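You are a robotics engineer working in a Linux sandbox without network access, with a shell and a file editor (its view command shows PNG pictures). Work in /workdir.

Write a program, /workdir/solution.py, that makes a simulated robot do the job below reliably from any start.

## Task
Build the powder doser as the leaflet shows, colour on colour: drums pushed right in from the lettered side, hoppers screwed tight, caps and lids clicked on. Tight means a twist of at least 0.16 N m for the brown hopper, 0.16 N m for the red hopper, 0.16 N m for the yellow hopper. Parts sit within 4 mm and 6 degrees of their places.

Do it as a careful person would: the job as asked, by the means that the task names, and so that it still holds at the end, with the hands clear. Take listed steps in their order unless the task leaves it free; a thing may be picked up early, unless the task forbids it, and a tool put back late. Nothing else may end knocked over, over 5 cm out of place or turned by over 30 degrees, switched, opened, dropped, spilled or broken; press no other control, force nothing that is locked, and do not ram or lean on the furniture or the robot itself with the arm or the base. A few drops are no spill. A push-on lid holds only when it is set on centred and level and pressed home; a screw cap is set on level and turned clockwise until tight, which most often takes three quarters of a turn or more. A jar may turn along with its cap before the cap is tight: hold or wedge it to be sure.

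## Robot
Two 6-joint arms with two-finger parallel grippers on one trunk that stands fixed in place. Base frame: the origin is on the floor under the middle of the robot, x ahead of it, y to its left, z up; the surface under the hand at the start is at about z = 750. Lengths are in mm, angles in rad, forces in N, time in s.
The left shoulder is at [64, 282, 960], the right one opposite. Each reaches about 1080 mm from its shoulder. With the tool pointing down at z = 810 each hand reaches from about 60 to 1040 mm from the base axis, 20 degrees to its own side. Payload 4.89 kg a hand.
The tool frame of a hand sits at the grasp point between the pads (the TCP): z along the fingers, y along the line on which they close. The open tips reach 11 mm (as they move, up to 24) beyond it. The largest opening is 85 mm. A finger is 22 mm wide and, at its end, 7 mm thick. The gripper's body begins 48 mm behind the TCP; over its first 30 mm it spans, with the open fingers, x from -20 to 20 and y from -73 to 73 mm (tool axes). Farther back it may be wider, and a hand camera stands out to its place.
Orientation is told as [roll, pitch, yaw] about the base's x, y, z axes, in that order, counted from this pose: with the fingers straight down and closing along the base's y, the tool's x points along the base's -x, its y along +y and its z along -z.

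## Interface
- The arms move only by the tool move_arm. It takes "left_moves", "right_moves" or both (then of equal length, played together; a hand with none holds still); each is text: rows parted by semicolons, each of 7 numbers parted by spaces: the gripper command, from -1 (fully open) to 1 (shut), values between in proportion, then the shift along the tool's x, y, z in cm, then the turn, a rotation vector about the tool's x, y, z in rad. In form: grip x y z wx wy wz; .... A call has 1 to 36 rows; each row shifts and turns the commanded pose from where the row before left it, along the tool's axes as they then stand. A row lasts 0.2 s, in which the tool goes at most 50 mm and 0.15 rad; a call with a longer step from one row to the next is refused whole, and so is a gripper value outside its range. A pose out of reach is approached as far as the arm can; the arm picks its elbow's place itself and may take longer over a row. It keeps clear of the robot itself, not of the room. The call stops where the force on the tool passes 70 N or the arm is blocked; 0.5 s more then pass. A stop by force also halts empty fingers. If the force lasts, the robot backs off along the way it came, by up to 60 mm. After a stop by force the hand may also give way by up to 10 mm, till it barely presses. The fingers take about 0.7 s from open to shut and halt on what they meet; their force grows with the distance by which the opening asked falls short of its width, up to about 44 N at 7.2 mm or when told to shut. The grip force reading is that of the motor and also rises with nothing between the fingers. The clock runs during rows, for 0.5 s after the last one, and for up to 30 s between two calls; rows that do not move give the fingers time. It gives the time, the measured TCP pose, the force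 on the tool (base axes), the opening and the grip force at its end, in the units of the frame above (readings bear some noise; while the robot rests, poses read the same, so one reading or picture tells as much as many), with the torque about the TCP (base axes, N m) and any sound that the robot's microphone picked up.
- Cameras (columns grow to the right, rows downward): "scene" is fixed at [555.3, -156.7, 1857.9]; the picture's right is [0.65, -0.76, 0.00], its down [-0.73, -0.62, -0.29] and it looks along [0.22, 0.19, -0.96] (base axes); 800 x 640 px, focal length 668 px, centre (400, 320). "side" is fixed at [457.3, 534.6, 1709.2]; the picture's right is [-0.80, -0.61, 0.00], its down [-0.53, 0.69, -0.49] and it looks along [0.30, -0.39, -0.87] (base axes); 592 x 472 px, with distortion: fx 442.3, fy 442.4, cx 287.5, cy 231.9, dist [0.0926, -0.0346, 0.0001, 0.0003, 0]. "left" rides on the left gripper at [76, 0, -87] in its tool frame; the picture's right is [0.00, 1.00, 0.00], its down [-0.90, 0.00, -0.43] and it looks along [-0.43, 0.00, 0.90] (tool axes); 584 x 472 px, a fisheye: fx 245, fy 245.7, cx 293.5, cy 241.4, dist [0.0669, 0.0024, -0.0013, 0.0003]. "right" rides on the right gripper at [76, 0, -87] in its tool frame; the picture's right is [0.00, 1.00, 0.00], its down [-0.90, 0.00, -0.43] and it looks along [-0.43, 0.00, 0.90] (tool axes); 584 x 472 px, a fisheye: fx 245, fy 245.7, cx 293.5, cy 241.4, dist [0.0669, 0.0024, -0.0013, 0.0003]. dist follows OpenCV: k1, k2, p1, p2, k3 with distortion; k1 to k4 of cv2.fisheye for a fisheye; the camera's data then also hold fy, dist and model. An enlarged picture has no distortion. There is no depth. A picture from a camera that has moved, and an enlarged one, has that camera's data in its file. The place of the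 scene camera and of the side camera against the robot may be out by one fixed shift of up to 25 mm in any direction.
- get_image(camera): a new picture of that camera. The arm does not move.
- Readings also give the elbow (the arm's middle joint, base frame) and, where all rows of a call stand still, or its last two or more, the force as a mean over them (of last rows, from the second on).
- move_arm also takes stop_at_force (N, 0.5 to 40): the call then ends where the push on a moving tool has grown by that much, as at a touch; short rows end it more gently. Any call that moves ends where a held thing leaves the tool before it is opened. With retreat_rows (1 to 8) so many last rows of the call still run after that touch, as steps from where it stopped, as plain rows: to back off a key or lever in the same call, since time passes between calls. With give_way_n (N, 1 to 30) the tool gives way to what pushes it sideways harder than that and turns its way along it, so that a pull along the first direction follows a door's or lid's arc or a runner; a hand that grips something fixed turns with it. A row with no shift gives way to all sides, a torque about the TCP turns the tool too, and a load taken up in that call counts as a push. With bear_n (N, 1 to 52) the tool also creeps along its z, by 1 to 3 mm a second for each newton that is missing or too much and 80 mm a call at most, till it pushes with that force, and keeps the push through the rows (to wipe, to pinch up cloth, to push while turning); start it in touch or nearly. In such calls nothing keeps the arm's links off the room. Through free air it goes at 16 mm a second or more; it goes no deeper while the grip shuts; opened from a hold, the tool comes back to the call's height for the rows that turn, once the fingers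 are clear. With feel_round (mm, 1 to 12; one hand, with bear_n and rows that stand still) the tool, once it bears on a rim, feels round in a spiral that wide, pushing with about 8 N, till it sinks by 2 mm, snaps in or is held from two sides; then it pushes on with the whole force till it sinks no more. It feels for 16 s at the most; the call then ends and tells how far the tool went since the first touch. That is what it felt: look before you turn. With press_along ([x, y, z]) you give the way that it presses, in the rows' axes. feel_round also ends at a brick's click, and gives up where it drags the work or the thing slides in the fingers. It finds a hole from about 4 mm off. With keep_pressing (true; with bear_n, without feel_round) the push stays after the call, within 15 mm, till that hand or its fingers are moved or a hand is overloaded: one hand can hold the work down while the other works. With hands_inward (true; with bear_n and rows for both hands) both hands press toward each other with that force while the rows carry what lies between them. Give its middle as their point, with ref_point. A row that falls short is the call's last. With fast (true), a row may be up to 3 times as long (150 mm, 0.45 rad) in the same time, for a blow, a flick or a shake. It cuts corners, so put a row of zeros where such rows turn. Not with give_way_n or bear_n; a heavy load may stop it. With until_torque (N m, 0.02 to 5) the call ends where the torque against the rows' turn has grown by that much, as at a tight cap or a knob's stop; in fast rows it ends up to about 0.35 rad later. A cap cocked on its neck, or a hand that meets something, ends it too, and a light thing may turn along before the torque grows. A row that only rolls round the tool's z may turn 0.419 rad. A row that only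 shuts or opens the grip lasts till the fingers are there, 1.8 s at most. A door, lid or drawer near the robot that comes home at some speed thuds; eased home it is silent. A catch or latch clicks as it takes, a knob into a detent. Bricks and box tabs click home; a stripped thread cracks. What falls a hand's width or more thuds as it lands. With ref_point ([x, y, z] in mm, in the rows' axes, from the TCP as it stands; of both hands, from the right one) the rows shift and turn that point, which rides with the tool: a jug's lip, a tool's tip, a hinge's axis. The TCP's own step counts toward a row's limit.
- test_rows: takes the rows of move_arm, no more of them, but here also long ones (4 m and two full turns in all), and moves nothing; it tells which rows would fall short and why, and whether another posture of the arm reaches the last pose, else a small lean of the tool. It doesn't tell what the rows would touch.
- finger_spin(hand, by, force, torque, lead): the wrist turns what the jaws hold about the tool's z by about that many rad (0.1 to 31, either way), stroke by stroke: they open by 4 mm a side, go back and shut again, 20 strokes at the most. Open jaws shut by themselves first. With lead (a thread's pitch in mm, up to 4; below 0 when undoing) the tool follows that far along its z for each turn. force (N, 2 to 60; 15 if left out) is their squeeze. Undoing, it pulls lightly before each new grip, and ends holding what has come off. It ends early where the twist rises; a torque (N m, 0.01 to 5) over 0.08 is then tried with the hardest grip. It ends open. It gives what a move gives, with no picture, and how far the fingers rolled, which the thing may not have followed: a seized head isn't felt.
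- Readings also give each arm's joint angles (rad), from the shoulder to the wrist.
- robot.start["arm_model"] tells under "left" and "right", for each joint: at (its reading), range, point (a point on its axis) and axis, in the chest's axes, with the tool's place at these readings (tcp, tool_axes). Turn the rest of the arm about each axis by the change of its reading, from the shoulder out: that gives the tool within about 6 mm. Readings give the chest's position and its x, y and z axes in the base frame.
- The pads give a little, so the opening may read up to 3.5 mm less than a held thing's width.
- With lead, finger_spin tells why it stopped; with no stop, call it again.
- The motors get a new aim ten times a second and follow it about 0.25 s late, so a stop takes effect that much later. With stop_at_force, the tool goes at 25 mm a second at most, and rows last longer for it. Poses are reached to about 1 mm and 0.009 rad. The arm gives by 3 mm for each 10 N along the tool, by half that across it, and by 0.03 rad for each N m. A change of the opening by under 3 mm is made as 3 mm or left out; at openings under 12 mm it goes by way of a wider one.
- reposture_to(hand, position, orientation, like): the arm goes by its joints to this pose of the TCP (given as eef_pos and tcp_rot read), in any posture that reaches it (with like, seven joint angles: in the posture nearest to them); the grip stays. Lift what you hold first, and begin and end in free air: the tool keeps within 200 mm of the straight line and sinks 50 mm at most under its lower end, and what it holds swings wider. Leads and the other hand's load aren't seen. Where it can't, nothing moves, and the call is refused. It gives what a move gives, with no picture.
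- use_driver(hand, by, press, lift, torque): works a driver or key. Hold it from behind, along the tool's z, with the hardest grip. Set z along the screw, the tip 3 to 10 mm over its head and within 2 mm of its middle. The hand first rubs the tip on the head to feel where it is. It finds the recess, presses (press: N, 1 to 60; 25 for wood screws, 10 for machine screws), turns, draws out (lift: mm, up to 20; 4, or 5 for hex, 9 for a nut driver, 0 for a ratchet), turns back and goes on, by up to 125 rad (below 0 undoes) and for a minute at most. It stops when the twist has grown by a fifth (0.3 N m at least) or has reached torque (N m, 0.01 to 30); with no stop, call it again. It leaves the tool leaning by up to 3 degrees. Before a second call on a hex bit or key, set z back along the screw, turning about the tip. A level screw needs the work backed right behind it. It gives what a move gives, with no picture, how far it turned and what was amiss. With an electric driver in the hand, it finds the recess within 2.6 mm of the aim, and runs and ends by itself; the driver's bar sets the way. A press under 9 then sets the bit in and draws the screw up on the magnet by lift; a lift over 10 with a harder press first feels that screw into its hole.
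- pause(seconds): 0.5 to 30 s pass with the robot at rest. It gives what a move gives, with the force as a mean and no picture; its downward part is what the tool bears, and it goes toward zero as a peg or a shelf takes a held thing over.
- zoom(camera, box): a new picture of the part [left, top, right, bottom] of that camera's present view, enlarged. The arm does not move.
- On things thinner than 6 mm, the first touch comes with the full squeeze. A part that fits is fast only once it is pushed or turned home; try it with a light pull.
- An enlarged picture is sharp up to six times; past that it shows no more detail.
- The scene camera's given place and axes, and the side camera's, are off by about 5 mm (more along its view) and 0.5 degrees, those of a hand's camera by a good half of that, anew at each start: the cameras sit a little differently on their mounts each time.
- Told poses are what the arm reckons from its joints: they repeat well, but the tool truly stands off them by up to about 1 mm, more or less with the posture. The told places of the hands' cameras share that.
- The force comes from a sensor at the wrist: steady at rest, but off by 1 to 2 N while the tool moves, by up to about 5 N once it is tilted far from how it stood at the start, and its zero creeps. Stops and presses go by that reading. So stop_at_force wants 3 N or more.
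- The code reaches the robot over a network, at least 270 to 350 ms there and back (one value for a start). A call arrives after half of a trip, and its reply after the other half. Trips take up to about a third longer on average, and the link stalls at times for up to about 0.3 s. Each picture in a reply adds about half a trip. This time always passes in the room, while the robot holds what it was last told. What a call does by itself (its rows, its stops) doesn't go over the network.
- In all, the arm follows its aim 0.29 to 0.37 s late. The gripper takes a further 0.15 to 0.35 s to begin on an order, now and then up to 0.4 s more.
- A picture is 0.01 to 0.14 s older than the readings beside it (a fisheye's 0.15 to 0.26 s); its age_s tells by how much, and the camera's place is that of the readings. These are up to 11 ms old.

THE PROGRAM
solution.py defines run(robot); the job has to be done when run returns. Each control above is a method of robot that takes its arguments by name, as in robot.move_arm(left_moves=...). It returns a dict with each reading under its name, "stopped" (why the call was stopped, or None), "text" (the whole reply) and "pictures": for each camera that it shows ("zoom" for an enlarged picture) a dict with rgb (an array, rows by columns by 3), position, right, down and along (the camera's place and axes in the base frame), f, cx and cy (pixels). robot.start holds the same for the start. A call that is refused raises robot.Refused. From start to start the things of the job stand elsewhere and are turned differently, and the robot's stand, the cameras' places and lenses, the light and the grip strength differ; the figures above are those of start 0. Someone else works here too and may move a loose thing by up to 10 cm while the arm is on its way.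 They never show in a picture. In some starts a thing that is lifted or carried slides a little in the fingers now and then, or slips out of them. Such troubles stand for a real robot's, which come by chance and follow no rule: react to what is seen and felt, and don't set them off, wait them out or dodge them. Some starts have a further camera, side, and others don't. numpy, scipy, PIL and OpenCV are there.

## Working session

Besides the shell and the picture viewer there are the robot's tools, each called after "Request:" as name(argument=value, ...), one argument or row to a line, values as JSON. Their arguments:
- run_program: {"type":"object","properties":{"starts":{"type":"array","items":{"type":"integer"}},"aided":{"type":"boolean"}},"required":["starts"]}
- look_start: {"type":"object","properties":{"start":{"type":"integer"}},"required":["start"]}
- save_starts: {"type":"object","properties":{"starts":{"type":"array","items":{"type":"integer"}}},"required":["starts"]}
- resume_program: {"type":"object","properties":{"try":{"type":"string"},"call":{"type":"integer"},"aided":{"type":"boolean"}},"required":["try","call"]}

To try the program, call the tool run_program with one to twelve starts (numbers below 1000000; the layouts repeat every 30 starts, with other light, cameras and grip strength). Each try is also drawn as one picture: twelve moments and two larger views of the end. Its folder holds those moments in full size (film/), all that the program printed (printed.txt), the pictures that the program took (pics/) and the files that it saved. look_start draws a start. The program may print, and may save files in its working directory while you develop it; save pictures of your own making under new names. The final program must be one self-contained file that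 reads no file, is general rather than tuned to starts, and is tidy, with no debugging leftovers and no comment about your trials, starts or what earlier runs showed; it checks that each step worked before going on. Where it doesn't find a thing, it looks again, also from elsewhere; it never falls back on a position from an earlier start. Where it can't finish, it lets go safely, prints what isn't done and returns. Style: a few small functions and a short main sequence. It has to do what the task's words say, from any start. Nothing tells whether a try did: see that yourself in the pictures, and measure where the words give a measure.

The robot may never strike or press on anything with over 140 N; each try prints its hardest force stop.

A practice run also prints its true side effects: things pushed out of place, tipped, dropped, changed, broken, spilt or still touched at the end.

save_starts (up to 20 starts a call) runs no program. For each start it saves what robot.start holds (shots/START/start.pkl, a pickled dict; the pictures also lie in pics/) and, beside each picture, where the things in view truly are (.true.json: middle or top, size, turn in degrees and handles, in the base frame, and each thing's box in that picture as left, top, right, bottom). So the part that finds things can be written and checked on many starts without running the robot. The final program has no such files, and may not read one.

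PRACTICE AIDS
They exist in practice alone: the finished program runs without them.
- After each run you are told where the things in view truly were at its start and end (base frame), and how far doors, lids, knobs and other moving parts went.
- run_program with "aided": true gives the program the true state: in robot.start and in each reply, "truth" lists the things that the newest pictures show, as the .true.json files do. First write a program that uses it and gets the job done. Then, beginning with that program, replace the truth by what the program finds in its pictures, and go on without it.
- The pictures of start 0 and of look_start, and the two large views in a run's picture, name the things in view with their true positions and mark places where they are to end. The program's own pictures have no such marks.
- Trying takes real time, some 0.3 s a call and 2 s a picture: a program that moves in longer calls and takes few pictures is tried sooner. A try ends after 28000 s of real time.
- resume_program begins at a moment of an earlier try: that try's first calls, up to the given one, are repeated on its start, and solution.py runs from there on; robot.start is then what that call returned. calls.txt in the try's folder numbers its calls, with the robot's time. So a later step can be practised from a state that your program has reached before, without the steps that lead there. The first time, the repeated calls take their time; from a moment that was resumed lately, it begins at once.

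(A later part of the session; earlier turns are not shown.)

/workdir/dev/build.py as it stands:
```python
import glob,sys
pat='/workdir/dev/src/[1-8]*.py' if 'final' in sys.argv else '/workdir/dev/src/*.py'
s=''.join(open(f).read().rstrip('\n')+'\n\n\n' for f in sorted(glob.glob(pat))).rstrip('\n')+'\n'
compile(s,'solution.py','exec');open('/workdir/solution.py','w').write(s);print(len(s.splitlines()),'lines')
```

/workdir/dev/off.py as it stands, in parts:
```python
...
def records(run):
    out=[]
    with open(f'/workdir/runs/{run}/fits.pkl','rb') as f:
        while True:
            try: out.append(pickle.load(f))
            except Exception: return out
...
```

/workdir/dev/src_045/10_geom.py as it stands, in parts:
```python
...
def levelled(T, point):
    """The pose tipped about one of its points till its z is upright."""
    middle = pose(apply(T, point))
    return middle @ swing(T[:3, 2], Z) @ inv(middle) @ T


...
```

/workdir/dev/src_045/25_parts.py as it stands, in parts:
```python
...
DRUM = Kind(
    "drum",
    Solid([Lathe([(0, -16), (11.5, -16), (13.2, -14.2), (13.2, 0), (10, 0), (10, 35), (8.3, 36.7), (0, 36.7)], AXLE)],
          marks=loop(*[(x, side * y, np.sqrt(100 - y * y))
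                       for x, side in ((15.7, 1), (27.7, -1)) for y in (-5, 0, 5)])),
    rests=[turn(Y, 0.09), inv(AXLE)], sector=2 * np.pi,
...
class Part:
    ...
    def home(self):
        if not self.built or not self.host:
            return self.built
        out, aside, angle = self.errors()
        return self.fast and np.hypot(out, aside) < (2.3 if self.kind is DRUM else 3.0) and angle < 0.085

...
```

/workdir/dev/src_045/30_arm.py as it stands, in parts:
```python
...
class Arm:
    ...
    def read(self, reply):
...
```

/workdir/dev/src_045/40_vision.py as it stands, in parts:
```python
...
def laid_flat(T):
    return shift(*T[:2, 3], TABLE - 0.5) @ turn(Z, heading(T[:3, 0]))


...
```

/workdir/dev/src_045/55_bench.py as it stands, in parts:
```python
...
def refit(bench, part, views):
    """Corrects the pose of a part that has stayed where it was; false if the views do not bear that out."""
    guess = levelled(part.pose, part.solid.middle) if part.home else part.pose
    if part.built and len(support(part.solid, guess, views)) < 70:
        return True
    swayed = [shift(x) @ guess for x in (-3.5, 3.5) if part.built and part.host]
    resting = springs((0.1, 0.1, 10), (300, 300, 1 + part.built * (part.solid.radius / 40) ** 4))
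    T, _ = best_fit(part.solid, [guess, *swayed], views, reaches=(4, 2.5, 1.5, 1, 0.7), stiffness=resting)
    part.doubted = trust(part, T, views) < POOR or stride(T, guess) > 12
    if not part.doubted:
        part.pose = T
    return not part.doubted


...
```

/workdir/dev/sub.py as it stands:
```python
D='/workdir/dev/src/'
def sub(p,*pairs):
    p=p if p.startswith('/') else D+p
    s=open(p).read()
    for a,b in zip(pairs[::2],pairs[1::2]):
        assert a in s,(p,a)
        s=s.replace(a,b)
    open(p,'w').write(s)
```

View /tmp/m.png

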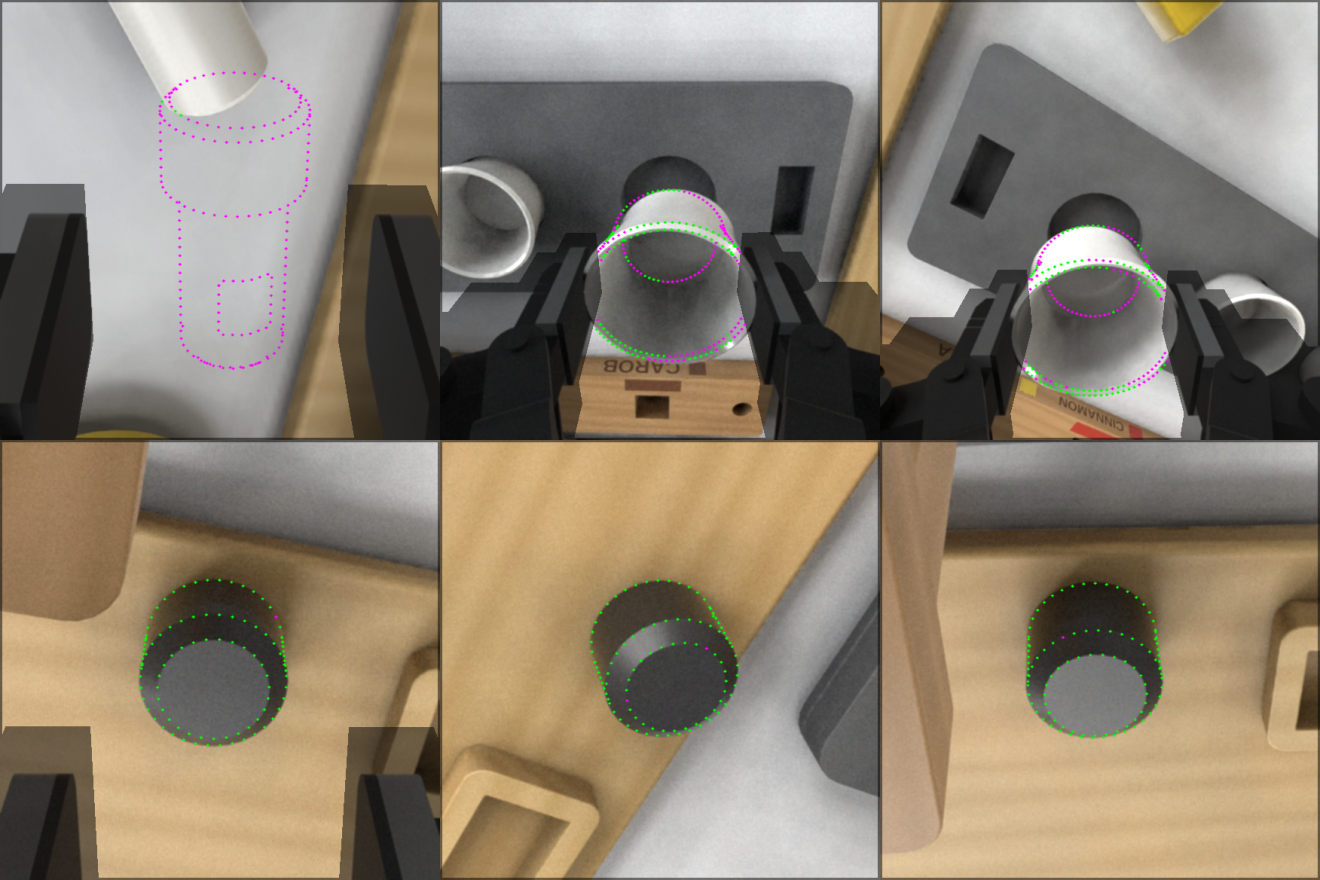

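```bash
cd /workdir; grep -n "def levelled" -A6 dev/src/*.py; for k in cup upright bridge cap housing drum hopper lid; do echo -n "$k: "; grep -h "in hand .*$k r" runs/04[1235]_start*/log.txt | grep -o " r[0-9.]* " | tr -d ' r' | sort -n | awk '{a[NR]=$1} END{print NR, a[1],a[2],a[3],a[4],a[5],a[int(NR*.05)],a[int(NR*.2)],a[int(NR/2)]}'; done; grep -H "DOUBT" runs/04[1235]_start*/log.txt | cut -c1-150; for k in cup upright cap housing drum hopper lid; do echo -n "$k: "; grep -h "seat .*$k out.*fast True" runs/04[235]_start*/log.txt | sed 's/.*\[//;s/\].*//' | awk '{print sqrt($1*$1+$2*$2), $1,$2,$3}' | sort -n | tail -4 | tr '\n' '|'; echo; done
```

```text
dev/src/10_geom.py:67:def levelled(T, point):
dev/src/10_geom.py-68-    """The pose tipped about one of its points till its z is upright."""
dev/src/10_geom.py-69-    middle = pose(apply(T, point))
dev/src/10_geom.py-70-    return middle @ swing(T[:3, 2], Z) @ inv(middle) @ T
dev/src/10_geom.py-71-
dev/src/10_geom.py-72-
dev/src/10_geom.py-73-def heading(v):
cup: 357 0.39 0.41 0.41 0.46 0.49 0.54 0.59 0.64
upright: 229 0.47 0.50 0.51 0.53 0.54 0.56 0.63 0.69
bridge: 138 0.59 0.60 0.60 0.61 0.62 0.62 0.69 0.74
cap: 225 0.54 0.55 0.55 0.56 0.56 0.57 0.61 0.64
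housing: 353 0.31 0.32 0.47 0.52 0.53 0.57 0.60 0.63
drum: 310 0.47 0.52 0.53 0.54 0.55 0.59 0.66 0.72
hopper: 311 0.56 0.59 0.59 0.59 0.60 0.61 0.65 0.68
lid: 282 0.56 0.57 0.58 0.58 0.58 0.60 0.65 0.70
runs/042_start27/log.txt:  2257 c1055 p304   in hand yellow housing r0.32 DOUBT slid [0. 0. 0.] [0. 0. 0.] 
runs/042_start27/log.txt:  2257 c1056 p305   in hand yellow housing r0.31 DOUBT slid [0. 0. 0.] [0. 0. 0.] 
runs/045_start101/log.txt:   393 c200 p89   in hand cup r0.41 DOUBT slid [0. 0. 0.] [ 0.  0. -0.] 
runs/045_start101/log.txt:   499 c251 p105   in hand cup r0.41 DOUBT slid [0. 0. 0.] [-0. -0. -0.] 
cup: 1.55618 0.84 1.31 0.62|1.58316 -0.1 1.58 0.95|2.136 0.6 2.05 0.87|3.722 -0.62 3.67 0.53|
upright: 2.18497 1.54 1.55 0.37|2.44135 2.41 0.39 0.54|2.55828 1.98 1.62 0.55|2.64915 1.98 1.76 0.88|
cap: 0.965091 0.17 0.95 0.5|1.09444 -0.23 1.07 0.51|1.20739 1.03 0.63 0.64|1.51908 0.24 1.5 1.2|
housing: 1.48476 -1.33 0.66 0.19|1.55978 -1.52 0.35 0.41|1.55978 -1.52 0.35 0.75|1.58446 -1.51 0.48 0.47|
drum: 5.48625 5.42 0.85 0.67|6.68587 6.68 0.28 3.22|6.91879 6.86 0.9 3.59|7.18693 7.14 0.82 2.88|
hopper: 1.1261 -0.84 0.75 0.29|1.15248 -0.99 0.59 0.16|1.19105 -1.15 0.31 0.67|1.24391 -1.13 0.52 0.24|
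lid: 1.58269 1.55 0.32 0.39|1.63248 1.63 0.09 0.34|1.63371 1.63 0.11 0.42|2.12042 2.11 0.21 0.34|
```

```bash
cd /workdir; for s in 90 93 95 96 97 101 102 104 105 108; do echo "== $s"; grep "seat drum\|did poke\|did pinch\|STEP advance drum" runs/045_start$s/log.txt | awk '/STEP/{st=$7;next} /seat/{sub(/.*\[/,"");sub(/\].*fast/,""); printf "%s:%s/%s ", st,$1,substr($4,1,1); next} {printf "<%s> ", $5}'; echo; done; grep -c "did poke" runs/04[1235]_start*/log.txt | grep -v ":0"
```

```text
== 90
0.0:12.16/F <pinch> 0.0:-0.13/T 85.0:11.6/F <pinch> 85.0:-0.17/T -85.0:12.72/F <pinch> -85.0:-0./T 0.0:1.43/T 85.0:2.76/T <poke> 0.0:1.61/T 85.0:0.05/T -85.0:1.29/T 
== 93
0.0:11.77/F <pinch> 0.0:-0.15/T 85.0:11.46/F <pinch> 85.0:-0.16/T -85.0:11.49/F <pinch> -85.0:-0.07/T 0.0:0.71/T 85.0:1.38/T -85.0:0.93/T 
== 95
0.0:13.4/F <pinch> 0.0:0.02/T 85.0:12.1/F <pinch> 85.0:0.32/T -85.0:10.69/F <pinch> -85.0:0.04/T 0.0:1.78/T 85.0:0.42/T -85.0:2.58/T <poke> 0.0:1.34/T 85.0:0.29/T -85.0:0.02/T 
== 96
0.0:12.01/F <pinch> 0.0:0.12/T 85.0:13.21/F <pinch> 85.0:-0.06/T -85.0:12.09/F <pinch> -85.0:0.07/T 0.0:3.58/T <poke> 0.0:0.18/T 85.0:1.83/T -85.0:1.49/T 
== 97
0.0:12.98/F <pinch> 0.0:-0.08/T 85.0:11.65/F <pinch> 85.0:-0.05/T -85.0:11.91/F <pinch> -85.0:-0.07/T 0.0:2.04/T 85.0:0.38/T -85.0:1.87/T 
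== 101
0.0:10.84/F <pinch> 0.0:0./T 85.0:13.28/F <pinch> 85.0:-0.05/T -85.0:11.1/F <pinch> -85.0:-0.08/T 0.0:0.77/T 85.0:0.35/T -85.0:0.95/T 
== 102
0.0:11.78/F <pinch> 0.0:0.03/T 85.0:10.63/F <pinch> 85.0:-0.19/T -85.0:12.66/F <pinch> -85.0:-0./T 0.0:0.57/T 85.0:3.63/T <poke> 0.0:0.35/T 85.0:-0.17/T -85.0:3.02/T <poke> 0.0:0.26/T 85.0:0.08/T -85.0:-0.01/T 
== 104
0.0:10.63/F <pinch> 0.0:-0.08/T 85.0:10.86/F <pinch> 85.0:-0.05/T -85.0:11.08/F <pinch> -85.0:-0.03/T 0.0:0.03/T 85.0:0.4/T -85.0:0.25/T 
== 105
0.0:10.89/F <pinch> 0.0:-0.06/T 85.0:13.32/F <pinch> 85.0:-0.11/T -85.0:12.34/F <pinch> -85.0:0.21/T 0.0:0.18/T 85.0:0.53/T -85.0:2.88/T <poke> 0.0:0.24/T 85.0:0.41/T -85.0:0.16/T 
== 108
0.0:11.11/F <pinch> 0.0:-0.17/T 85.0:12.28/F <pinch> 85.0:-0.21/T -85.0:13.09/F <pinch> -85.0:-0.08/T 0.0:0.71/T 85.0:0.24/T -85.0:4.15/T <poke> 0.0:0.53/T 85.0:0.06/T -85.0:0.18/T 
runs/041_start30/log.txt:1
runs/041_start31/log.txt:2
runs/041_start38/log.txt:1
runs/041_start44/log.txt:1
runs/042_start22/log.txt:1
runs/042_start25/log.txt:1
runs/042_start29/log.txt:2
runs/043_start51/log.txt:1
runs/043_start57/log.txt:1
runs/043_start58/log.txt:1
runs/043_start62/log.txt:1
runs/043_start69/log.txt:1
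runs/043_start70/log.txt:1
runs/045_start102/log.txt:2
runs/045_start105/log.txt:1
runs/045_start108/log.txt:1
runs/045_start90/log.txt:1
runs/045_start95/log.txt:1
runs/045_start96/log.txt:1
```

```bash
cd /workdir; python - <<'E'
exec(open('/workdir/dev/sub.py').read())
sub('25_parts.py','return self.fast and np.hypot(out, aside) < (2.3 if self.kind is DRUM else 3.0) and angle < 0.085','return self.fast and -3 < out < (1.5 if self.kind is DRUM else 3) and aside < 3 and angle < 0.085')
sub('55_bench.py','''    guess = levelled(part.pose, part.solid.middle) if part.home else part.pose
''','''    guess = levelled(part.pose, part.solid.middle) if part.home else part.pose
    guess = guess if part.host else laid_flat(guess)
''')
E
cat > /tmp/p1.py <<'E'
exec(open('/workdir/dev/off.py').read())
for s in (90,93,95,96,97,101,102,104,105,108):
    run='045_start%d'%s
    zs=[(r[3][2,3]) for r in records(run) if r[1]=='plinth']
    print(s,np.round(zs,1))
E
export OMP_NUM_THREADS=1; python /tmp/p1.py; cat dev/x_nap.py | head -60; ls runs | grep -i "start4$\|start34$\|start64$"; ls runs/038*/ runs/034_start4 2>/dev/null
```

```text
90 [749.8 749.7 749.7 749.6 749.6 749.7 750.2 750.4 750.2 749.9 749.7 749.5 749.4 749.5 749.6 749.3 749.1 749.1 749.1 749.3 749.2]
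93 [749.5 749.7 749.9 749.8 749.7 749.6 749.7 749.1 748.9 749.1 749.1 749.1 749.4 749.  748.6 748.6 748.6 748.6 748.2 748.2 748.2 747.9 747.9 747.9 747.7 747.7 747.8 746.9
 747.  747.  746.1 746.4 746.7 747.  747.3 746.5 746.8 747.  746.2 746.6 746.8]
95 [750.2 750.3 750.3 750.5 750.3 750.1 750.2 750.1 749.8 749.7 749.5 749.5 750.1 749.5 749.1 749.2 749.5 749.9 749.9]
96 [748.8 749.3 749.6 749.  749.2 749.4 749.5 749.3 749.  749.1 748.9 748.7 748.7 748.5 748.4 748.7 748.6 748.5 748.8]
97 [749.8 750.  750.2 749.9 750.  750.2 750.1 749.9 749.6 749.6 749.6 749.7 749.8 749.4 749.  749.5 749.5 749.6 749.8]
101 [750.2 749.8 749.5 749.4 749.7 749.6 749.5 749.4 749.6 749.6 749.6 749.5 749.5 749.3 749.3 749.5 749.4 749.2 749.1 749.  748.9 749.3]
102 [749.9 749.9 749.8 750.  749.8 749.7 749.7 749.8 749.8 749.3 749.3 749.4 749.8 749.2 748.9 748.9 749.1 749.2 749.7]
104 [749.8 749.6 749.6 749.7 749.6 749.5 749.7 749.5 749.3 749.3 749.3 749.3 749.3 749.  748.8 749.  749.  749.  749.2]
105 [749.8 749.8 749.7 749.5 749.5 749.4 749.6 749.6 749.7 750.  749.7 749.5 749.5 749.5 749.4 749.5 749.5 749.7 749.9]
108 [749.9 749.5 749.5 749.5 749.4 749.5 749.4 749.2 749.5 749.4 749.3 749.6 749.5 749.4 749.5 749.2 749.2 749.4 749.2 749.1 749. ]
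def run(robot):
    a = A(robot, "left", 64.4)
    def snap(tag):
        robot.zoom(camera="left", box=[152, 90, 432, 370]); print(tag, a.pose[:3, 3], a.gap, a.force, a.odd())
    start = a.pose
    a.move(shift(z=13) @ start, step=5); a.jaws(0); snap("empty shut")
    a.move(shift(0, -15, 13) @ start, step=5); snap("empty moved")
    a.move(shift(z=13) @ start, step=5); a.jaws(64.4); a.move(start, step=5)
    a.move(start @ shift(y=30), step=3); a.move(start @ shift(y=24.5), step=3); snap("shoved")
    a.jaws(0); snap("shut")
    a.move(shift(-3, -15, 14) @ a.pose, step=5); snap("edged")
    a.move(shift(-10, -20, 20) @ a.pose, step=5); snap("up")
    a.move(shift(-30, -50, 40) @ a.pose, step=10); snap("away")
023_start4
033_start4
034_start4
035_start4
036_start4
037_start4
038_start4
039_start4
runs/034_start4:
calls.txt
chart.npz
film.png
fits.pkl
log.txt
parts.pkl
printed.txt
solution.py

runs/038_start4/:
calls.txt
film.png
printed.txt
solution.py
```

```bash
cd /workdir; python dev/build.py; python -c "import solution"; rm -f log.txt fits.pkl; cp -r dev/src dev/src_046
```

```text
2176 lines
```

Request:
run_program(
  starts=[94,106,107,109,110,112,113,114,115,116],
)

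```text
start 94: the program ran to its end; ended at 363 s after 186 calls; force stops 0; side effects: none; picture: runs/046_start94/film.png
truly, at the start (base frame, mm): doser plinth middle [845.0, 50.0, 758.0], turned -90.0 degrees; doser bridge middle [963.0, 52.0, 758.0], turned -89.0 degrees; beech upright middle [955.0, 265.0, 813.0], turned -90.0 degrees; beech upright middle [955.0, -165.0, 813.0], turned -90.0 degrees; portion cup middle [729.0, 182.0, 768.0], turned 24.0 degrees; brown valve housing middle [706.0, 53.0, 779.0], turned 129.0 degrees; dosing drum middle [778.0, 314.0, 772.0], turned -59.0 degrees; portion cup middle [974.0, 532.0, 768.0], turned 83.0 degrees; red valve housing middle [690.0, -129.0, 779.0], turned -124.0 degrees; dosing drum middle [766.0, -151.0, 772.0], turned -146.0 degrees; portion cup middle [665.0, -317.0, 768.0], turned 91.0 degrees; yellow valve housing middle [748.0, -436.0, 779.0], turned -22.0 degrees; dosing drum middle [755.0, -295.0, 776.0], turned -90.0 degrees; black locking cap middle [981.0, 397.0, 768.0], turned -123.0 degrees; black locking cap middle [1054.0, -240.0, 758.0], turned 125.0 degrees; brown hopper middle [870.0, 517.0, 780.0], turned 135.0 degrees
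truly, at the end (base frame, mm): doser plinth middle [845.0, 50.0, 758.0], turned -90.0 degrees; doser bridge middle [963.0, 52.0, 758.0], turned -89.0 degrees; beech upright middle [955.0, 265.0, 813.0], turned -90.0 degrees; beech upright middle [955.0, -165.0, 813.0], turned -90.0 degrees; portion cup middle [729.0, 182.0, 768.0], turned 24.0 degrees; brown valve housing middle [706.0, 53.0, 779.0], turned 129.0 degrees; dosing drum middle [778.0, 314.0, 772.0], turned -59.0 degrees; portion cup middle [974.0, 532.0, 768.0], turned 83.0 degrees; red valve housing middle [690.0, -129.0, 779.0], turned -124.0 degrees; dosing drum middle [766.0, -151.0, 772.0], turned -146.0 degrees; portion cup middle [665.0, -317.0, 768.0], turned 91.0 degrees; yellow valve housing middle [748.0, -436.0, 779.0], turned -22.0 degrees; dosing drum middle [755.0, -295.0, 776.0], turned -90.0 degrees; black locking cap middle [981.0, 397.0, 768.0], turned -123.0 degrees; black locking cap middle [1054.0, -240.0, 758.0], turned 125.0 degrees; brown hopper middle [870.0, 517.0, 780.0], turned 135.0 degrees
Mishap: the right arm was held up (out of reach)
Mishap: the right arm was held up (out of reach)
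Not done: cup, cup, cup, upright, upright, bridge, cap, cap, red housing, brown housing, yellow housing, drum, drum, drum, red hopper, brown hopper, yellow hopper, red lid, brown lid, yellow lid

start 106: the program ran to its end; ended at 2377 s after 997 calls; force stops 0; side effects: none; picture: runs/046_start106/film.png
truly, at the start (base frame, mm): doser plinth middle [745.0, 50.0, 758.0], turned -90.0 degrees; doser bridge middle [872.0, 49.0, 758.0], turned -92.0 degrees; beech upright middle [844.0, 262.0, 813.0], turned -93.0 degrees; beech upright middle [855.0, -165.0, 813.0], turned -90.0 degrees; portion cup middle [597.0, 17.0, 768.0], turned -89.0 degrees; brown valve housing middle [875.0, 546.0, 779.0], turned -120.0 degrees; dosing drum middle [619.0, 348.0, 770.0], turned -102.0 degrees; portion cup middle [728.0, 464.0, 778.0], turned -92.0 degrees; red valve housing middle [634.0, -103.0, 779.0], turned -87.0 degrees; dosing drum middle [592.0, -215.0, 762.0], turned -106.0 degrees; portion cup middle [669.0, -189.0, 778.0], turned -66.0 degrees; yellow valve housing middle [780.0, -160.0, 789.0], turned 34.0 degrees; dosing drum middle [602.0, -275.0, 762.0], turned -20.0 degrees; black locking cap middle [852.0, 386.0, 768.0], turned -93.0 degrees; black locking cap middle [803.0, -228.0, 768.0], turned -153.0 degrees; brown hopper middle [871.0, 443.0, 788.0], turned -172.0 degrees
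truly, at the end (base frame, mm): doser plinth middle [745.0, 50.0, 758.0], turned -90.0 degrees; doser bridge middle [746.0, 50.0, 844.0], turned -90.0 degrees; beech upright middle [746.0, 195.0, 809.0], turned -90.0 degrees; beech upright middle [746.0, -95.0, 809.0], turned -90.0 degrees; portion cup middle [745.0, 50.0, 774.0], turned -78.0 degrees; brown valve housing middle [746.0, 135.0, 866.0], turned -91.0 degrees; dosing drum middle [734.0, 135.0, 868.0], turned -91.0 degrees; portion cup middle [746.0, 135.0, 774.0], turned -134.0 degrees; red valve housing middle [747.0, 50.0, 866.0], turned -90.0 degrees; dosing drum middle [735.0, 50.0, 868.0], turned -90.0 degrees; portion cup middle [746.0, -36.0, 774.0], turned -73.0 degrees; yellow valve housing middle [747.0, -35.0, 866.0], turned -91.0 degrees; dosing drum middle [735.0, -35.0, 868.0], turned -91.0 degrees; black locking cap middle [746.0, 195.0, 861.0], turned 171.0 degrees; black locking cap middle [746.0, -95.0, 861.0], turned 175.0 degrees; brown hopper middle [746.0, 135.0, 925.0], turned -44.0 degrees
Mishap: the drum slipped out of the fingers
Mishap: the red hopper is not where it was
The doser is built.

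start 107: the program ran to its end; ended at 2697 s after 1066 calls; force stops 0; side effects: none; picture: runs/046_start107/film.png
truly, at the start (base frame, mm): doser plinth middle [745.0, 1.0, 758.0], turned -87.0 degrees; doser bridge middle [879.0, 14.0, 758.0], turned -88.0 degrees; beech upright middle [854.0, 236.0, 813.0], turned -89.0 degrees; beech upright middle [855.0, -215.0, 813.0], turned -90.0 degrees; portion cup middle [611.0, 186.0, 773.0], turned -137.0 degrees; brown valve housing middle [735.0, 255.0, 789.0], turned 112.0 degrees; dosing drum middle [653.0, 327.0, 776.0], turned -89.0 degrees; portion cup middle [820.0, 410.0, 778.0], turned 125.0 degrees; red valve housing middle [927.0, -280.0, 779.0], turned 105.0 degrees; dosing drum middle [568.0, -298.0, 762.0], turned 126.0 degrees; portion cup middle [582.0, -224.0, 768.0], turned -96.0 degrees; yellow valve housing middle [582.0, -150.0, 779.0], turned -129.0 degrees; dosing drum middle [655.0, -345.0, 776.0], turned -90.0 degrees; black locking cap middle [845.0, 336.0, 768.0], turned -133.0 degrees; black locking cap middle [799.0, -290.0, 768.0], turned -9.0 degrees; brown hopper middle [913.0, 410.0, 778.0], turned -94.0 degrees
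truly, at the end (base frame, mm): doser plinth middle [745.0, 1.0, 758.0], turned -87.0 degrees; doser bridge middle [745.0, 1.0, 844.0], turned -87.0 degrees; beech upright middle [738.0, 146.0, 809.0], turned -87.0 degrees; beech upright middle [751.0, -144.0, 809.0], turned -87.0 degrees; portion cup middle [744.0, 1.0, 774.0], turned -141.0 degrees; brown valve housing middle [741.0, 86.0, 866.0], turned -87.0 degrees; dosing drum middle [730.0, 86.0, 868.0], turned -87.0 degrees; portion cup middle [741.0, 86.0, 774.0], turned 108.0 degrees; red valve housing middle [746.0, 1.0, 866.0], turned -88.0 degrees; dosing drum middle [734.0, 1.0, 868.0], turned -88.0 degrees; portion cup middle [749.0, -83.0, 774.0], turned -153.0 degrees; yellow valve housing middle [750.0, -84.0, 866.0], turned -88.0 degrees; dosing drum middle [738.0, -84.0, 868.0], turned -89.0 degrees; black locking cap middle [738.0, 146.0, 861.0], turned -151.0 degrees; black locking cap middle [751.0, -144.0, 861.0], turned -19.0 degrees; brown hopper middle [741.0, 86.0, 925.0], turned -180.0 degrees
Mishap: the bridge slipped out of the fingers
Mishap: the drum slipped out of the fingers
Mishap: the brown hopper slipped out of the fingers
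Mishap: the yellow hopper slipped out of the fingers
The doser is built.

start 109: the program ran to its end; ended at 2737 s after 1087 calls; force stops 0; side effects: none; picture: runs/046_start109/film.png
truly, at the start (base frame, mm): doser plinth middle [851.0, -43.0, 758.0], turned -92.0 degrees; doser bridge middle [965.0, -33.0, 758.0], turned -89.0 degrees; beech upright middle [953.0, 178.0, 813.0], turned -88.0 degrees; beech upright middle [949.0, -258.0, 813.0], turned -90.0 degrees; portion cup middle [704.0, 39.0, 768.0], turned -115.0 degrees; brown valve housing middle [1030.0, 338.0, 779.0], turned -2.0 degrees; dosing drum middle [760.0, 222.0, 772.0], turned 32.0 degrees; portion cup middle [684.0, 128.0, 768.0], turned -109.0 degrees; red valve housing middle [741.0, -531.0, 779.0], turned 123.0 degrees; dosing drum middle [678.0, -271.0, 762.0], turned -19.0 degrees; portion cup middle [796.0, -308.0, 778.0], turned -50.0 degrees; yellow valve housing middle [923.0, -402.0, 789.0], turned 1.0 degrees; dosing drum middle [679.0, -360.0, 762.0], turned -10.0 degrees; black locking cap middle [1028.0, 272.0, 758.0], turned 44.0 degrees; black locking cap middle [893.0, -253.0, 768.0], turned -40.0 degrees; brown hopper middle [945.0, 425.0, 778.0], turned 95.0 degrees
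truly, at the end (base frame, mm): doser plinth middle [812.0, -43.0, 758.0], turned -92.0 degrees; doser bridge middle [813.0, -43.0, 844.0], turned -91.0 degrees; beech upright middle [817.0, 102.0, 809.0], turned -91.0 degrees; beech upright middle [809.0, -188.0, 809.0], turned -92.0 degrees; portion cup middle [813.0, -43.0, 774.0], turned -131.0 degrees; brown valve housing middle [816.0, 42.0, 866.0], turned -92.0 degrees; dosing drum middle [804.0, 42.0, 868.0], turned -92.0 degrees; portion cup middle [815.0, 41.0, 774.0], turned -116.0 degrees; red valve housing middle [814.0, -43.0, 866.0], turned -91.0 degrees; dosing drum middle [802.0, -43.0, 868.0], turned -91.0 degrees; portion cup middle [810.0, -128.0, 774.0], turned -20.0 degrees; yellow valve housing middle [811.0, -128.0, 866.0], turned -92.0 degrees; dosing drum middle [798.0, -128.0, 868.0], turned -92.0 degrees; black locking cap middle [817.0, 102.0, 861.0], turned 22.0 degrees; black locking cap middle [809.0, -188.0, 861.0], turned -36.0 degrees; brown hopper middle [816.0, 42.0, 925.0], turned 52.0 degrees
The doser is built.

start 110: the program ran to its end; ended at 2512 s after 1010 calls; force stops 0; side effects: none; picture: runs/046_start110/film.png
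truly, at the start (base frame, mm): doser plinth middle [806.0, -104.0, 758.0], turned -94.0 degrees; doser bridge middle [925.0, -100.0, 758.0], turned -90.0 degrees; beech upright middle [905.0, 115.0, 813.0], turned -90.0 degrees; beech upright middle [902.0, -316.0, 813.0], turned -89.0 degrees; portion cup middle [685.0, 51.0, 768.0], turned -157.0 degrees; brown valve housing middle [667.0, -47.0, 779.0], turned -45.0 degrees; dosing drum middle [705.0, 210.0, 776.0], turned -90.0 degrees; portion cup middle [674.0, 370.0, 768.0], turned 18.0 degrees; red valve housing middle [778.0, -328.0, 789.0], turned -56.0 degrees; dosing drum middle [705.0, -400.0, 776.0], turned -89.0 degrees; portion cup middle [670.0, -328.0, 778.0], turned 160.0 degrees; yellow valve housing middle [623.0, -490.0, 779.0], turned -21.0 degrees; dosing drum middle [706.0, -450.0, 776.0], turned -89.0 degrees; black locking cap middle [978.0, 234.0, 758.0], turned -54.0 degrees; black locking cap middle [901.0, -431.0, 768.0], turned -122.0 degrees; brown hopper middle [889.0, 304.0, 788.0], turned -24.0 degrees
truly, at the end (base frame, mm): doser plinth middle [769.0, -95.0, 758.0], turned -94.0 degrees; doser bridge middle [770.0, -95.0, 844.0], turned -94.0 degrees; beech upright middle [779.0, 50.0, 809.0], turned -93.0 degrees; beech upright middle [760.0, -240.0, 809.0], turned -94.0 degrees; portion cup middle [770.0, -95.0, 774.0], turned -175.0 degrees; brown valve housing middle [776.0, -10.0, 866.0], turned -94.0 degrees; dosing drum middle [765.0, -9.0, 868.0], turned -94.0 degrees; portion cup middle [776.0, -10.0, 774.0], turned -31.0 degrees; red valve housing middle [770.0, -94.0, 866.0], turned -94.0 degrees; dosing drum middle [759.0, -94.0, 868.0], turned -94.0 degrees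; portion cup middle [764.0, -180.0, 774.0], turned -173.0 degrees; yellow valve housing middle [764.0, -180.0, 866.0], turned -95.0 degrees; dosing drum middle [752.0, -178.0, 868.0], turned -95.0 degrees; black locking cap middle [779.0, 50.0, 861.0], turned -49.0 degrees; black locking cap middle [760.0, -240.0, 861.0], turned 109.0 degrees; brown hopper middle [776.0, -10.0, 925.0], turned -29.0 degrees
The doser is built.

start 112: the program ran to its end; ended at 2664 s after 1102 calls; force stops 0; side effects: none; picture: runs/046_start112/film.png
truly, at the start (base frame, mm): doser plinth middle [792.0, 105.0, 758.0], turned -94.0 degrees; doser bridge middle [914.0, 105.0, 758.0], turned -91.0 degrees; beech upright middle [905.0, 315.0, 813.0], turned -90.0 degrees; beech upright middle [905.0, -115.0, 813.0], turned -90.0 degrees; portion cup middle [803.0, 498.0, 778.0], turned 116.0 degrees; brown valve housing middle [650.0, 568.0, 779.0], turned 4.0 degrees; dosing drum middle [796.0, 329.0, 772.0], turned -33.0 degrees; portion cup middle [603.0, 272.0, 768.0], turned -106.0 degrees; red valve housing middle [831.0, -219.0, 789.0], turned 163.0 degrees; dosing drum middle [711.0, -68.0, 762.0], turned 56.0 degrees; portion cup middle [668.0, 63.0, 768.0], turned -9.0 degrees; yellow valve housing middle [663.0, -17.0, 779.0], turned -125.0 degrees; dosing drum middle [705.0, -245.0, 776.0], turned -90.0 degrees; black locking cap middle [970.0, 428.0, 758.0], turned -175.0 degrees; black locking cap middle [956.0, -220.0, 758.0], turned 110.0 degrees; brown hopper middle [925.0, 594.0, 778.0], turned -105.0 degrees
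truly, at the end (base frame, mm): doser plinth middle [791.0, 104.0, 758.0], turned -94.0 degrees; doser bridge middle [792.0, 104.0, 844.0], turned -94.0 degrees; beech upright middle [802.0, 248.0, 809.0], turned -94.0 degrees; beech upright middle [781.0, -41.0, 809.0], turned -94.0 degrees; portion cup middle [797.0, 189.0, 774.0], turned 67.0 degrees; brown valve housing middle [799.0, 189.0, 866.0], turned -94.0 degrees; dosing drum middle [787.0, 189.0, 868.0], turned -94.0 degrees; portion cup middle [791.0, 104.0, 774.0], turned -121.0 degrees; red valve housing middle [792.0, 104.0, 866.0], turned -94.0 degrees; dosing drum middle [781.0, 105.0, 868.0], turned -94.0 degrees; portion cup middle [786.0, 19.0, 774.0], turned 44.0 degrees; yellow valve housing middle [786.0, 19.0, 866.0], turned -94.0 degrees; dosing drum middle [775.0, 19.0, 868.0], turned -94.0 degrees; black locking cap middle [802.0, 248.0, 861.0], turned -121.0 degrees; black locking cap middle [781.0, -41.0, 861.0], turned 114.0 degrees; brown hopper middle [799.0, 189.0, 925.0], turned -24.0 degrees
The doser is built.

start 113: the program ran to its end; ended at 2309 s after 971 calls; force stops 0; side effects: none; picture: runs/046_start113/film.png
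truly, at the start (base frame, mm): doser plinth middle [760.0, -98.0, 758.0], turned -92.0 degrees; doser bridge middle [869.0, -97.0, 758.0], turned -90.0 degrees; beech upright middle [855.0, 115.0, 813.0], turned -90.0 degrees; beech upright middle [877.0, -310.0, 813.0], turned -89.0 degrees; portion cup middle [624.0, -129.0, 768.0], turned 61.0 degrees; brown valve housing middle [926.0, 158.0, 779.0], turned 90.0 degrees; dosing drum middle [640.0, 294.0, 772.0], turned -55.0 degrees; portion cup middle [856.0, 180.0, 778.0], turned -69.0 degrees; red valve housing middle [800.0, -386.0, 789.0], turned -87.0 degrees; dosing drum middle [558.0, -370.0, 762.0], turned 51.0 degrees; portion cup middle [680.0, -340.0, 778.0], turned 14.0 degrees; yellow valve housing middle [930.0, -371.0, 779.0], turned -96.0 degrees; dosing drum middle [679.0, -443.0, 776.0], turned -89.0 degrees; black locking cap middle [928.0, 249.0, 758.0], turned -132.0 degrees; black locking cap middle [909.0, -422.0, 768.0], turned 16.0 degrees; brown hopper middle [948.0, 305.0, 778.0], turned -64.0 degrees
truly, at the end (base frame, mm): doser plinth middle [760.0, -98.0, 758.0], turned -92.0 degrees; doser bridge middle [760.0, -98.0, 844.0], turned -92.0 degrees; beech upright middle [764.0, 47.0, 809.0], turned -92.0 degrees; beech upright middle [756.0, -243.0, 809.0], turned -92.0 degrees; portion cup middle [760.0, -99.0, 774.0], turned 54.0 degrees; brown valve housing middle [762.0, -14.0, 866.0], turned -92.0 degrees; dosing drum middle [749.0, -13.0, 868.0], turned -92.0 degrees; portion cup middle [763.0, -13.0, 774.0], turned -25.0 degrees; red valve housing middle [760.0, -98.0, 866.0], turned -93.0 degrees; dosing drum middle [747.0, -98.0, 868.0], turned -94.0 degrees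; portion cup middle [759.0, -183.0, 774.0], turned 28.0 degrees; yellow valve housing middle [757.0, -184.0, 866.0], turned -93.0 degrees; dosing drum middle [745.0, -183.0, 868.0], turned -93.0 degrees; black locking cap middle [764.0, 47.0, 861.0], turned 151.0 degrees; black locking cap middle [756.0, -243.0, 861.0], turned 24.0 degrees; brown hopper middle [762.0, -14.0, 925.0], turned 30.0 degrees
The doser is built.

start 114: the program ran to its end; ended at 2595 s after 1081 calls; force stops 0; side effects: none; picture: runs/046_start114/film.png
truly, at the start (base frame, mm): doser plinth middle [745.0, 0.0, 758.0], turned -90.0 degrees; doser bridge middle [867.0, 12.0, 758.0], turned -90.0 degrees; beech upright middle [855.0, 215.0, 813.0], turned -90.0 degrees; beech upright middle [843.0, -212.0, 813.0], turned -92.0 degrees; portion cup middle [647.0, 137.0, 768.0], turned -97.0 degrees; brown valve housing middle [583.0, 222.0, 779.0], turned 81.0 degrees; dosing drum middle [541.0, 325.0, 762.0], turned -149.0 degrees; portion cup middle [695.0, 213.0, 778.0], turned -15.0 degrees; red valve housing middle [739.0, -223.0, 789.0], turned -87.0 degrees; dosing drum middle [642.0, -287.0, 776.0], turned -92.0 degrees; portion cup middle [603.0, -102.0, 768.0], turned -53.0 degrees; yellow valve housing middle [553.0, -393.0, 779.0], turned 89.0 degrees; dosing drum middle [640.0, -337.0, 776.0], turned -92.0 degrees; black locking cap middle [932.0, 380.0, 758.0], turned 85.0 degrees; black locking cap middle [921.0, -296.0, 758.0], turned -127.0 degrees; brown hopper middle [988.0, 477.0, 778.0], turned -167.0 degrees
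truly, at the end (base frame, mm): doser plinth middle [745.0, 0.0, 758.0], turned -90.0 degrees; doser bridge middle [745.0, -1.0, 844.0], turned -90.0 degrees; beech upright middle [745.0, 145.0, 809.0], turned -90.0 degrees; beech upright middle [745.0, -145.0, 809.0], turned -90.0 degrees; portion cup middle [745.0, 0.0, 774.0], turned -124.0 degrees; brown valve housing middle [746.0, 84.0, 866.0], turned -91.0 degrees; dosing drum middle [733.0, 85.0, 868.0], turned 89.0 degrees; portion cup middle [746.0, 85.0, 774.0], turned -41.0 degrees; red valve housing middle [745.0, -1.0, 866.0], turned -91.0 degrees; dosing drum middle [734.0, 0.0, 868.0], turned -91.0 degrees; portion cup middle [746.0, -85.0, 774.0], turned -53.0 degrees; yellow valve housing middle [745.0, -85.0, 866.0], turned -91.0 degrees; dosing drum middle [732.0, -85.0, 868.0], turned -91.0 degrees; black locking cap middle [745.0, 145.0, 861.0], turned 61.0 degrees; black locking cap middle [745.0, -145.0, 861.0], turned -141.0 degrees; brown hopper middle [746.0, 84.0, 925.0], turned -145.0 degrees
Mishap: the fingers missed the drum and shut to 0 mm
Mishap: the drum slipped out of the fingers
Mishap: the drum slipped out of the fingers
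Mishap: the yellow lid slipped out of the fingers
The doser is built.

start 115: the program ran to its end; ended at 2399 s after 988 calls; force stops 0; side effects: none; picture: runs/046_start115/film.png
truly, at the start (base frame, mm): doser plinth middle [752.0, 56.0, 758.0], turned -89.0 degrees; doser bridge middle [871.0, 40.0, 758.0], turned -89.0 degrees; beech upright middle [855.0, 265.0, 813.0], turned -90.0 degrees; beech upright middle [855.0, -165.0, 813.0], turned -90.0 degrees; portion cup middle [625.0, 103.0, 768.0], turned 161.0 degrees; brown valve housing middle [915.0, 352.0, 779.0], turned 149.0 degrees; dosing drum middle [558.0, 343.0, 762.0], turned 5.0 degrees; portion cup middle [788.0, 435.0, 778.0], turned 178.0 degrees; red valve housing middle [921.0, -228.0, 779.0], turned -165.0 degrees; dosing drum middle [719.0, -159.0, 772.0], turned 144.0 degrees; portion cup middle [641.0, -148.0, 778.0], turned -159.0 degrees; yellow valve housing middle [946.0, -342.0, 779.0], turned 148.0 degrees; dosing drum middle [655.0, -295.0, 776.0], turned -90.0 degrees; black locking cap middle [901.0, 417.0, 763.0], turned -173.0 degrees; black locking cap middle [785.0, -229.0, 768.0], turned -171.0 degrees; brown hopper middle [955.0, 553.0, 778.0], turned 41.0 degrees
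truly, at the end (base frame, mm): doser plinth middle [752.0, 56.0, 758.0], turned -89.0 degrees; doser bridge middle [752.0, 56.0, 844.0], turned -89.0 degrees; beech upright middle [749.0, 201.0, 809.0], turned -89.0 degrees; beech upright middle [755.0, -89.0, 809.0], turned -89.0 degrees; portion cup middle [752.0, 57.0, 774.0], turned 167.0 degrees; brown valve housing middle [751.0, 141.0, 866.0], turned -89.0 degrees; dosing drum middle [738.0, 141.0, 868.0], turned -89.0 degrees; portion cup middle [751.0, 142.0, 774.0], turned 154.0 degrees; red valve housing middle [752.0, 56.0, 866.0], turned -89.0 degrees; dosing drum middle [740.0, 55.0, 868.0], turned -89.0 degrees; portion cup middle [754.0, -28.0, 774.0], turned -163.0 degrees; yellow valve housing middle [754.0, -29.0, 866.0], turned -90.0 degrees; dosing drum middle [742.0, -29.0, 868.0], turned -90.0 degrees; black locking cap middle [749.0, 201.0, 861.0], turned -119.0 degrees; black locking cap middle [755.0, -89.0, 861.0], turned 145.0 degrees; brown hopper middle [751.0, 141.0, 925.0], turned 132.0 degrees
The doser is built.

start 116: the program ran to its end; ended at 2377 s after 980 calls; force stops 0; side effects: none; picture: runs/046_start116/film.png
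truly, at the start (base frame, mm): doser plinth middle [809.0, 48.0, 758.0], turned -91.0 degrees; doser bridge middle [925.0, 50.0, 758.0], turned -90.0 degrees; beech upright middle [914.0, 268.0, 813.0], turned -91.0 degrees; beech upright middle [905.0, -165.0, 813.0], turned -90.0 degrees; portion cup middle [628.0, 174.0, 768.0], turned -109.0 degrees; brown valve housing middle [925.0, 323.0, 789.0], turned 148.0 degrees; dosing drum middle [753.0, 253.0, 772.0], turned -87.0 degrees; portion cup middle [659.0, 259.0, 773.0], turned 84.0 degrees; red valve housing middle [689.0, -95.0, 779.0], turned -57.0 degrees; dosing drum middle [779.0, -175.0, 772.0], turned 42.0 degrees; portion cup middle [670.0, 22.0, 768.0], turned 12.0 degrees; yellow valve housing middle [619.0, -338.0, 779.0], turned 20.0 degrees; dosing drum middle [705.0, -295.0, 776.0], turned -90.0 degrees; black locking cap middle [945.0, 377.0, 768.0], turned 176.0 degrees; black locking cap middle [834.0, -229.0, 768.0], turned 78.0 degrees; brown hopper middle [949.0, 434.0, 788.0], turned -5.0 degrees
truly, at the end (base frame, mm): doser plinth middle [809.0, 48.0, 758.0], turned -91.0 degrees; doser bridge middle [809.0, 48.0, 844.0], turned -92.0 degrees; beech upright middle [813.0, 193.0, 809.0], turned -91.0 degrees; beech upright middle [805.0, -97.0, 809.0], turned -91.0 degrees; portion cup middle [809.0, 48.0, 774.0], turned -119.0 degrees; brown valve housing middle [811.0, 132.0, 866.0], turned -93.0 degrees; dosing drum middle [799.0, 133.0, 868.0], turned -93.0 degrees; portion cup middle [812.0, 133.0, 774.0], turned 118.0 degrees; red valve housing middle [809.0, 47.0, 866.0], turned -92.0 degrees; dosing drum middle [798.0, 48.0, 868.0], turned -92.0 degrees; portion cup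 middle [807.0, -37.0, 774.0], turned -6.0 degrees; yellow valve housing middle [806.0, -37.0, 866.0], turned -92.0 degrees; dosing drum middle [794.0, -37.0, 868.0], turned -92.0 degrees; black locking cap middle [813.0, 193.0, 861.0], turned -177.0 degrees; black locking cap middle [805.0, -97.0, 861.0], turned 157.0 degrees; brown hopper middle [811.0, 132.0, 925.0], turned -32.0 degrees
Mishap: the red hopper slipped out of the fingers
The doser is built.
```

```bash
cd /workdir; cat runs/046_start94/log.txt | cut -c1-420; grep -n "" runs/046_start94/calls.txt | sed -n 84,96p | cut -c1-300
```

```text
     0 c0 p0 STEP survey  wall 0 cpu 4
   100 c67 p32   sight plinth slate 0.48@[846  49 759] 0.36@[847 134 759] 0.27@[842 -34 765]
   174 c90 p42      move_arm {} None right hand out of reach, approached as far as the arm can: row 3 (row 3: joint 3 at its end (1 is at the shoulder); short by 12.0 mm and 0.0 rad)
   174 c90 p42 MISHAP the right arm was held up (out of reach)
   174 c90 p42 STEP survey  wall 215 cpu 30
   177 c92 p42      move_arm {} None right hand out of reach, approached as far as the arm can: row 1 (row 1: joint 3 at its end (1 is at the shoulder); short by 9.0 mm and 0.0 rad)
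   279 c159 p74   sight plinth slate 0.55@[847  50 758] 0.37@[847 -35 757]
   354 c182 p84      move_arm {} None right hand out of reach, approached as far as the arm can: row 3 (row 3: joint 3 at its end (1 is at the shoulder); short by 12.0 mm and 0.0 rad)
   354 c182 p84 MISHAP the right arm was held up (out of reach)
   354 c182 p84 STEP withdraw  wall 496 cpu 58
   357 c184 p84      move_arm {} None right hand out of reach, approached as far as the arm can: row 1 (row 1: joint 3 at its end (1 is at the shoulder); short by 9.0 mm and 0.0 rad)
   363 c186 p84 END wall 503 cpu 58 mem 267
84:84 158.9 s move_arm
85:85 159.3 s zoom
86:86 163.2 s move_arm
87:87 163.6 s zoom
88:88 166.6 s move_arm
89:89 166.9 s zoom
90:90 174.1 s move_arm
91:91 175.6 s move_arm
92:92 176.9 s move_arm
93:93 178.3 s move_arm
94:94 183.1 s move_arm
95:95 185.3 s move_arm
96:96 185.7 s zoom
```

```bash
cd /workdir; for s in 106 107 109 110 112 113 114 115 116; do echo "== $s snaps $(grep -c 'heard:.*snap' runs/046_start$s/log.txt) tight $(grep -c 'torque asked' runs/046_start$s/log.txt) pokes $(grep -c 'did poke' runs/046_start$s/log.txt)"; grep -n "MISHAP\|BUG\|thud\|DOUBT\|False r\|crack\|pop\|reach\|END" runs/046_start$s/log.txt | cut -c1-200; done
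```

```text
== 106 snaps 5 tight 3 pokes 1
304:  1294 c597 p201 MISHAP the drum slipped out of the fingers
337:  1448 c664 p217   refit red hopper False r0.00 n450 moved [-0.2 -0.  -0. ] 0.1 
338:  1448 c664 p217 MISHAP the red hopper is not where it was
550:  2377 c997 p310 END wall 3961 cpu 294 mem 357
== 107 snaps 5 tight 3 pokes 1
122:   654 c306 p120 MISHAP the bridge slipped out of the fingers
337:  1513 c646 p214 MISHAP the drum slipped out of the fingers
407:  1893 c779 p249 MISHAP the brown hopper slipped out of the fingers
448:  2147 c854 p271      move_arm {} stopped in row 7 (right hand): the held thing left the tool; the commanded pose is now the measured one heard: thud
449:  2147 c854 p271 MISHAP the yellow hopper slipped out of the fingers
585:  2697 c1066 p332 END wall 4256 cpu 320 mem 356
== 109 snaps 5 tight 3 pokes 1
596:  2736 c1087 p319 END wall 4381 cpu 267 mem 356
== 110 snaps 5 tight 3 pokes 2
549:  2512 c1010 p311 END wall 3988 cpu 262 mem 356
== 112 snaps 5 tight 3 pokes 3
595:  2664 c1102 p332 END wall 4146 cpu 305 mem 356
== 113 snaps 5 tight 3 pokes 0
525:  2309 c971 p296 END wall 3786 cpu 274 mem 357
== 114 snaps 5 tight 3 pokes 1
286:  1243 c564 p192 MISHAP the fingers missed the drum and shut to 0 mm
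295:  1309 c589 p201 MISHAP the drum slipped out of the fingers
302:  1355 c606 p206 MISHAP the drum slipped out of the fingers
529:  2380 c992 p304      move_arm {} stopped in row 8 (right hand): the held thing left the tool; the commanded pose is now the measured one heard: thud
530:  2380 c992 p304 MISHAP the yellow lid slipped out of the fingers
583:  2595 c1081 p331 END wall 4172 cpu 291 mem 356
== 115 snaps 5 tight 3 pokes 0
538:  2399 c988 p304 END wall 3937 cpu 269 mem 356
== 116 snaps 5 tight 3 pokes 1
345:  1527 c678 p217      move_arm {} stopped in row 16 (left hand): the held thing left the tool; the commanded pose is now the measured one heard: thud
346:  1527 c678 p217 MISHAP the red hopper slipped out of the fingers
540:  2376 c980 p302 END wall 3922 cpu 262 mem 356
```

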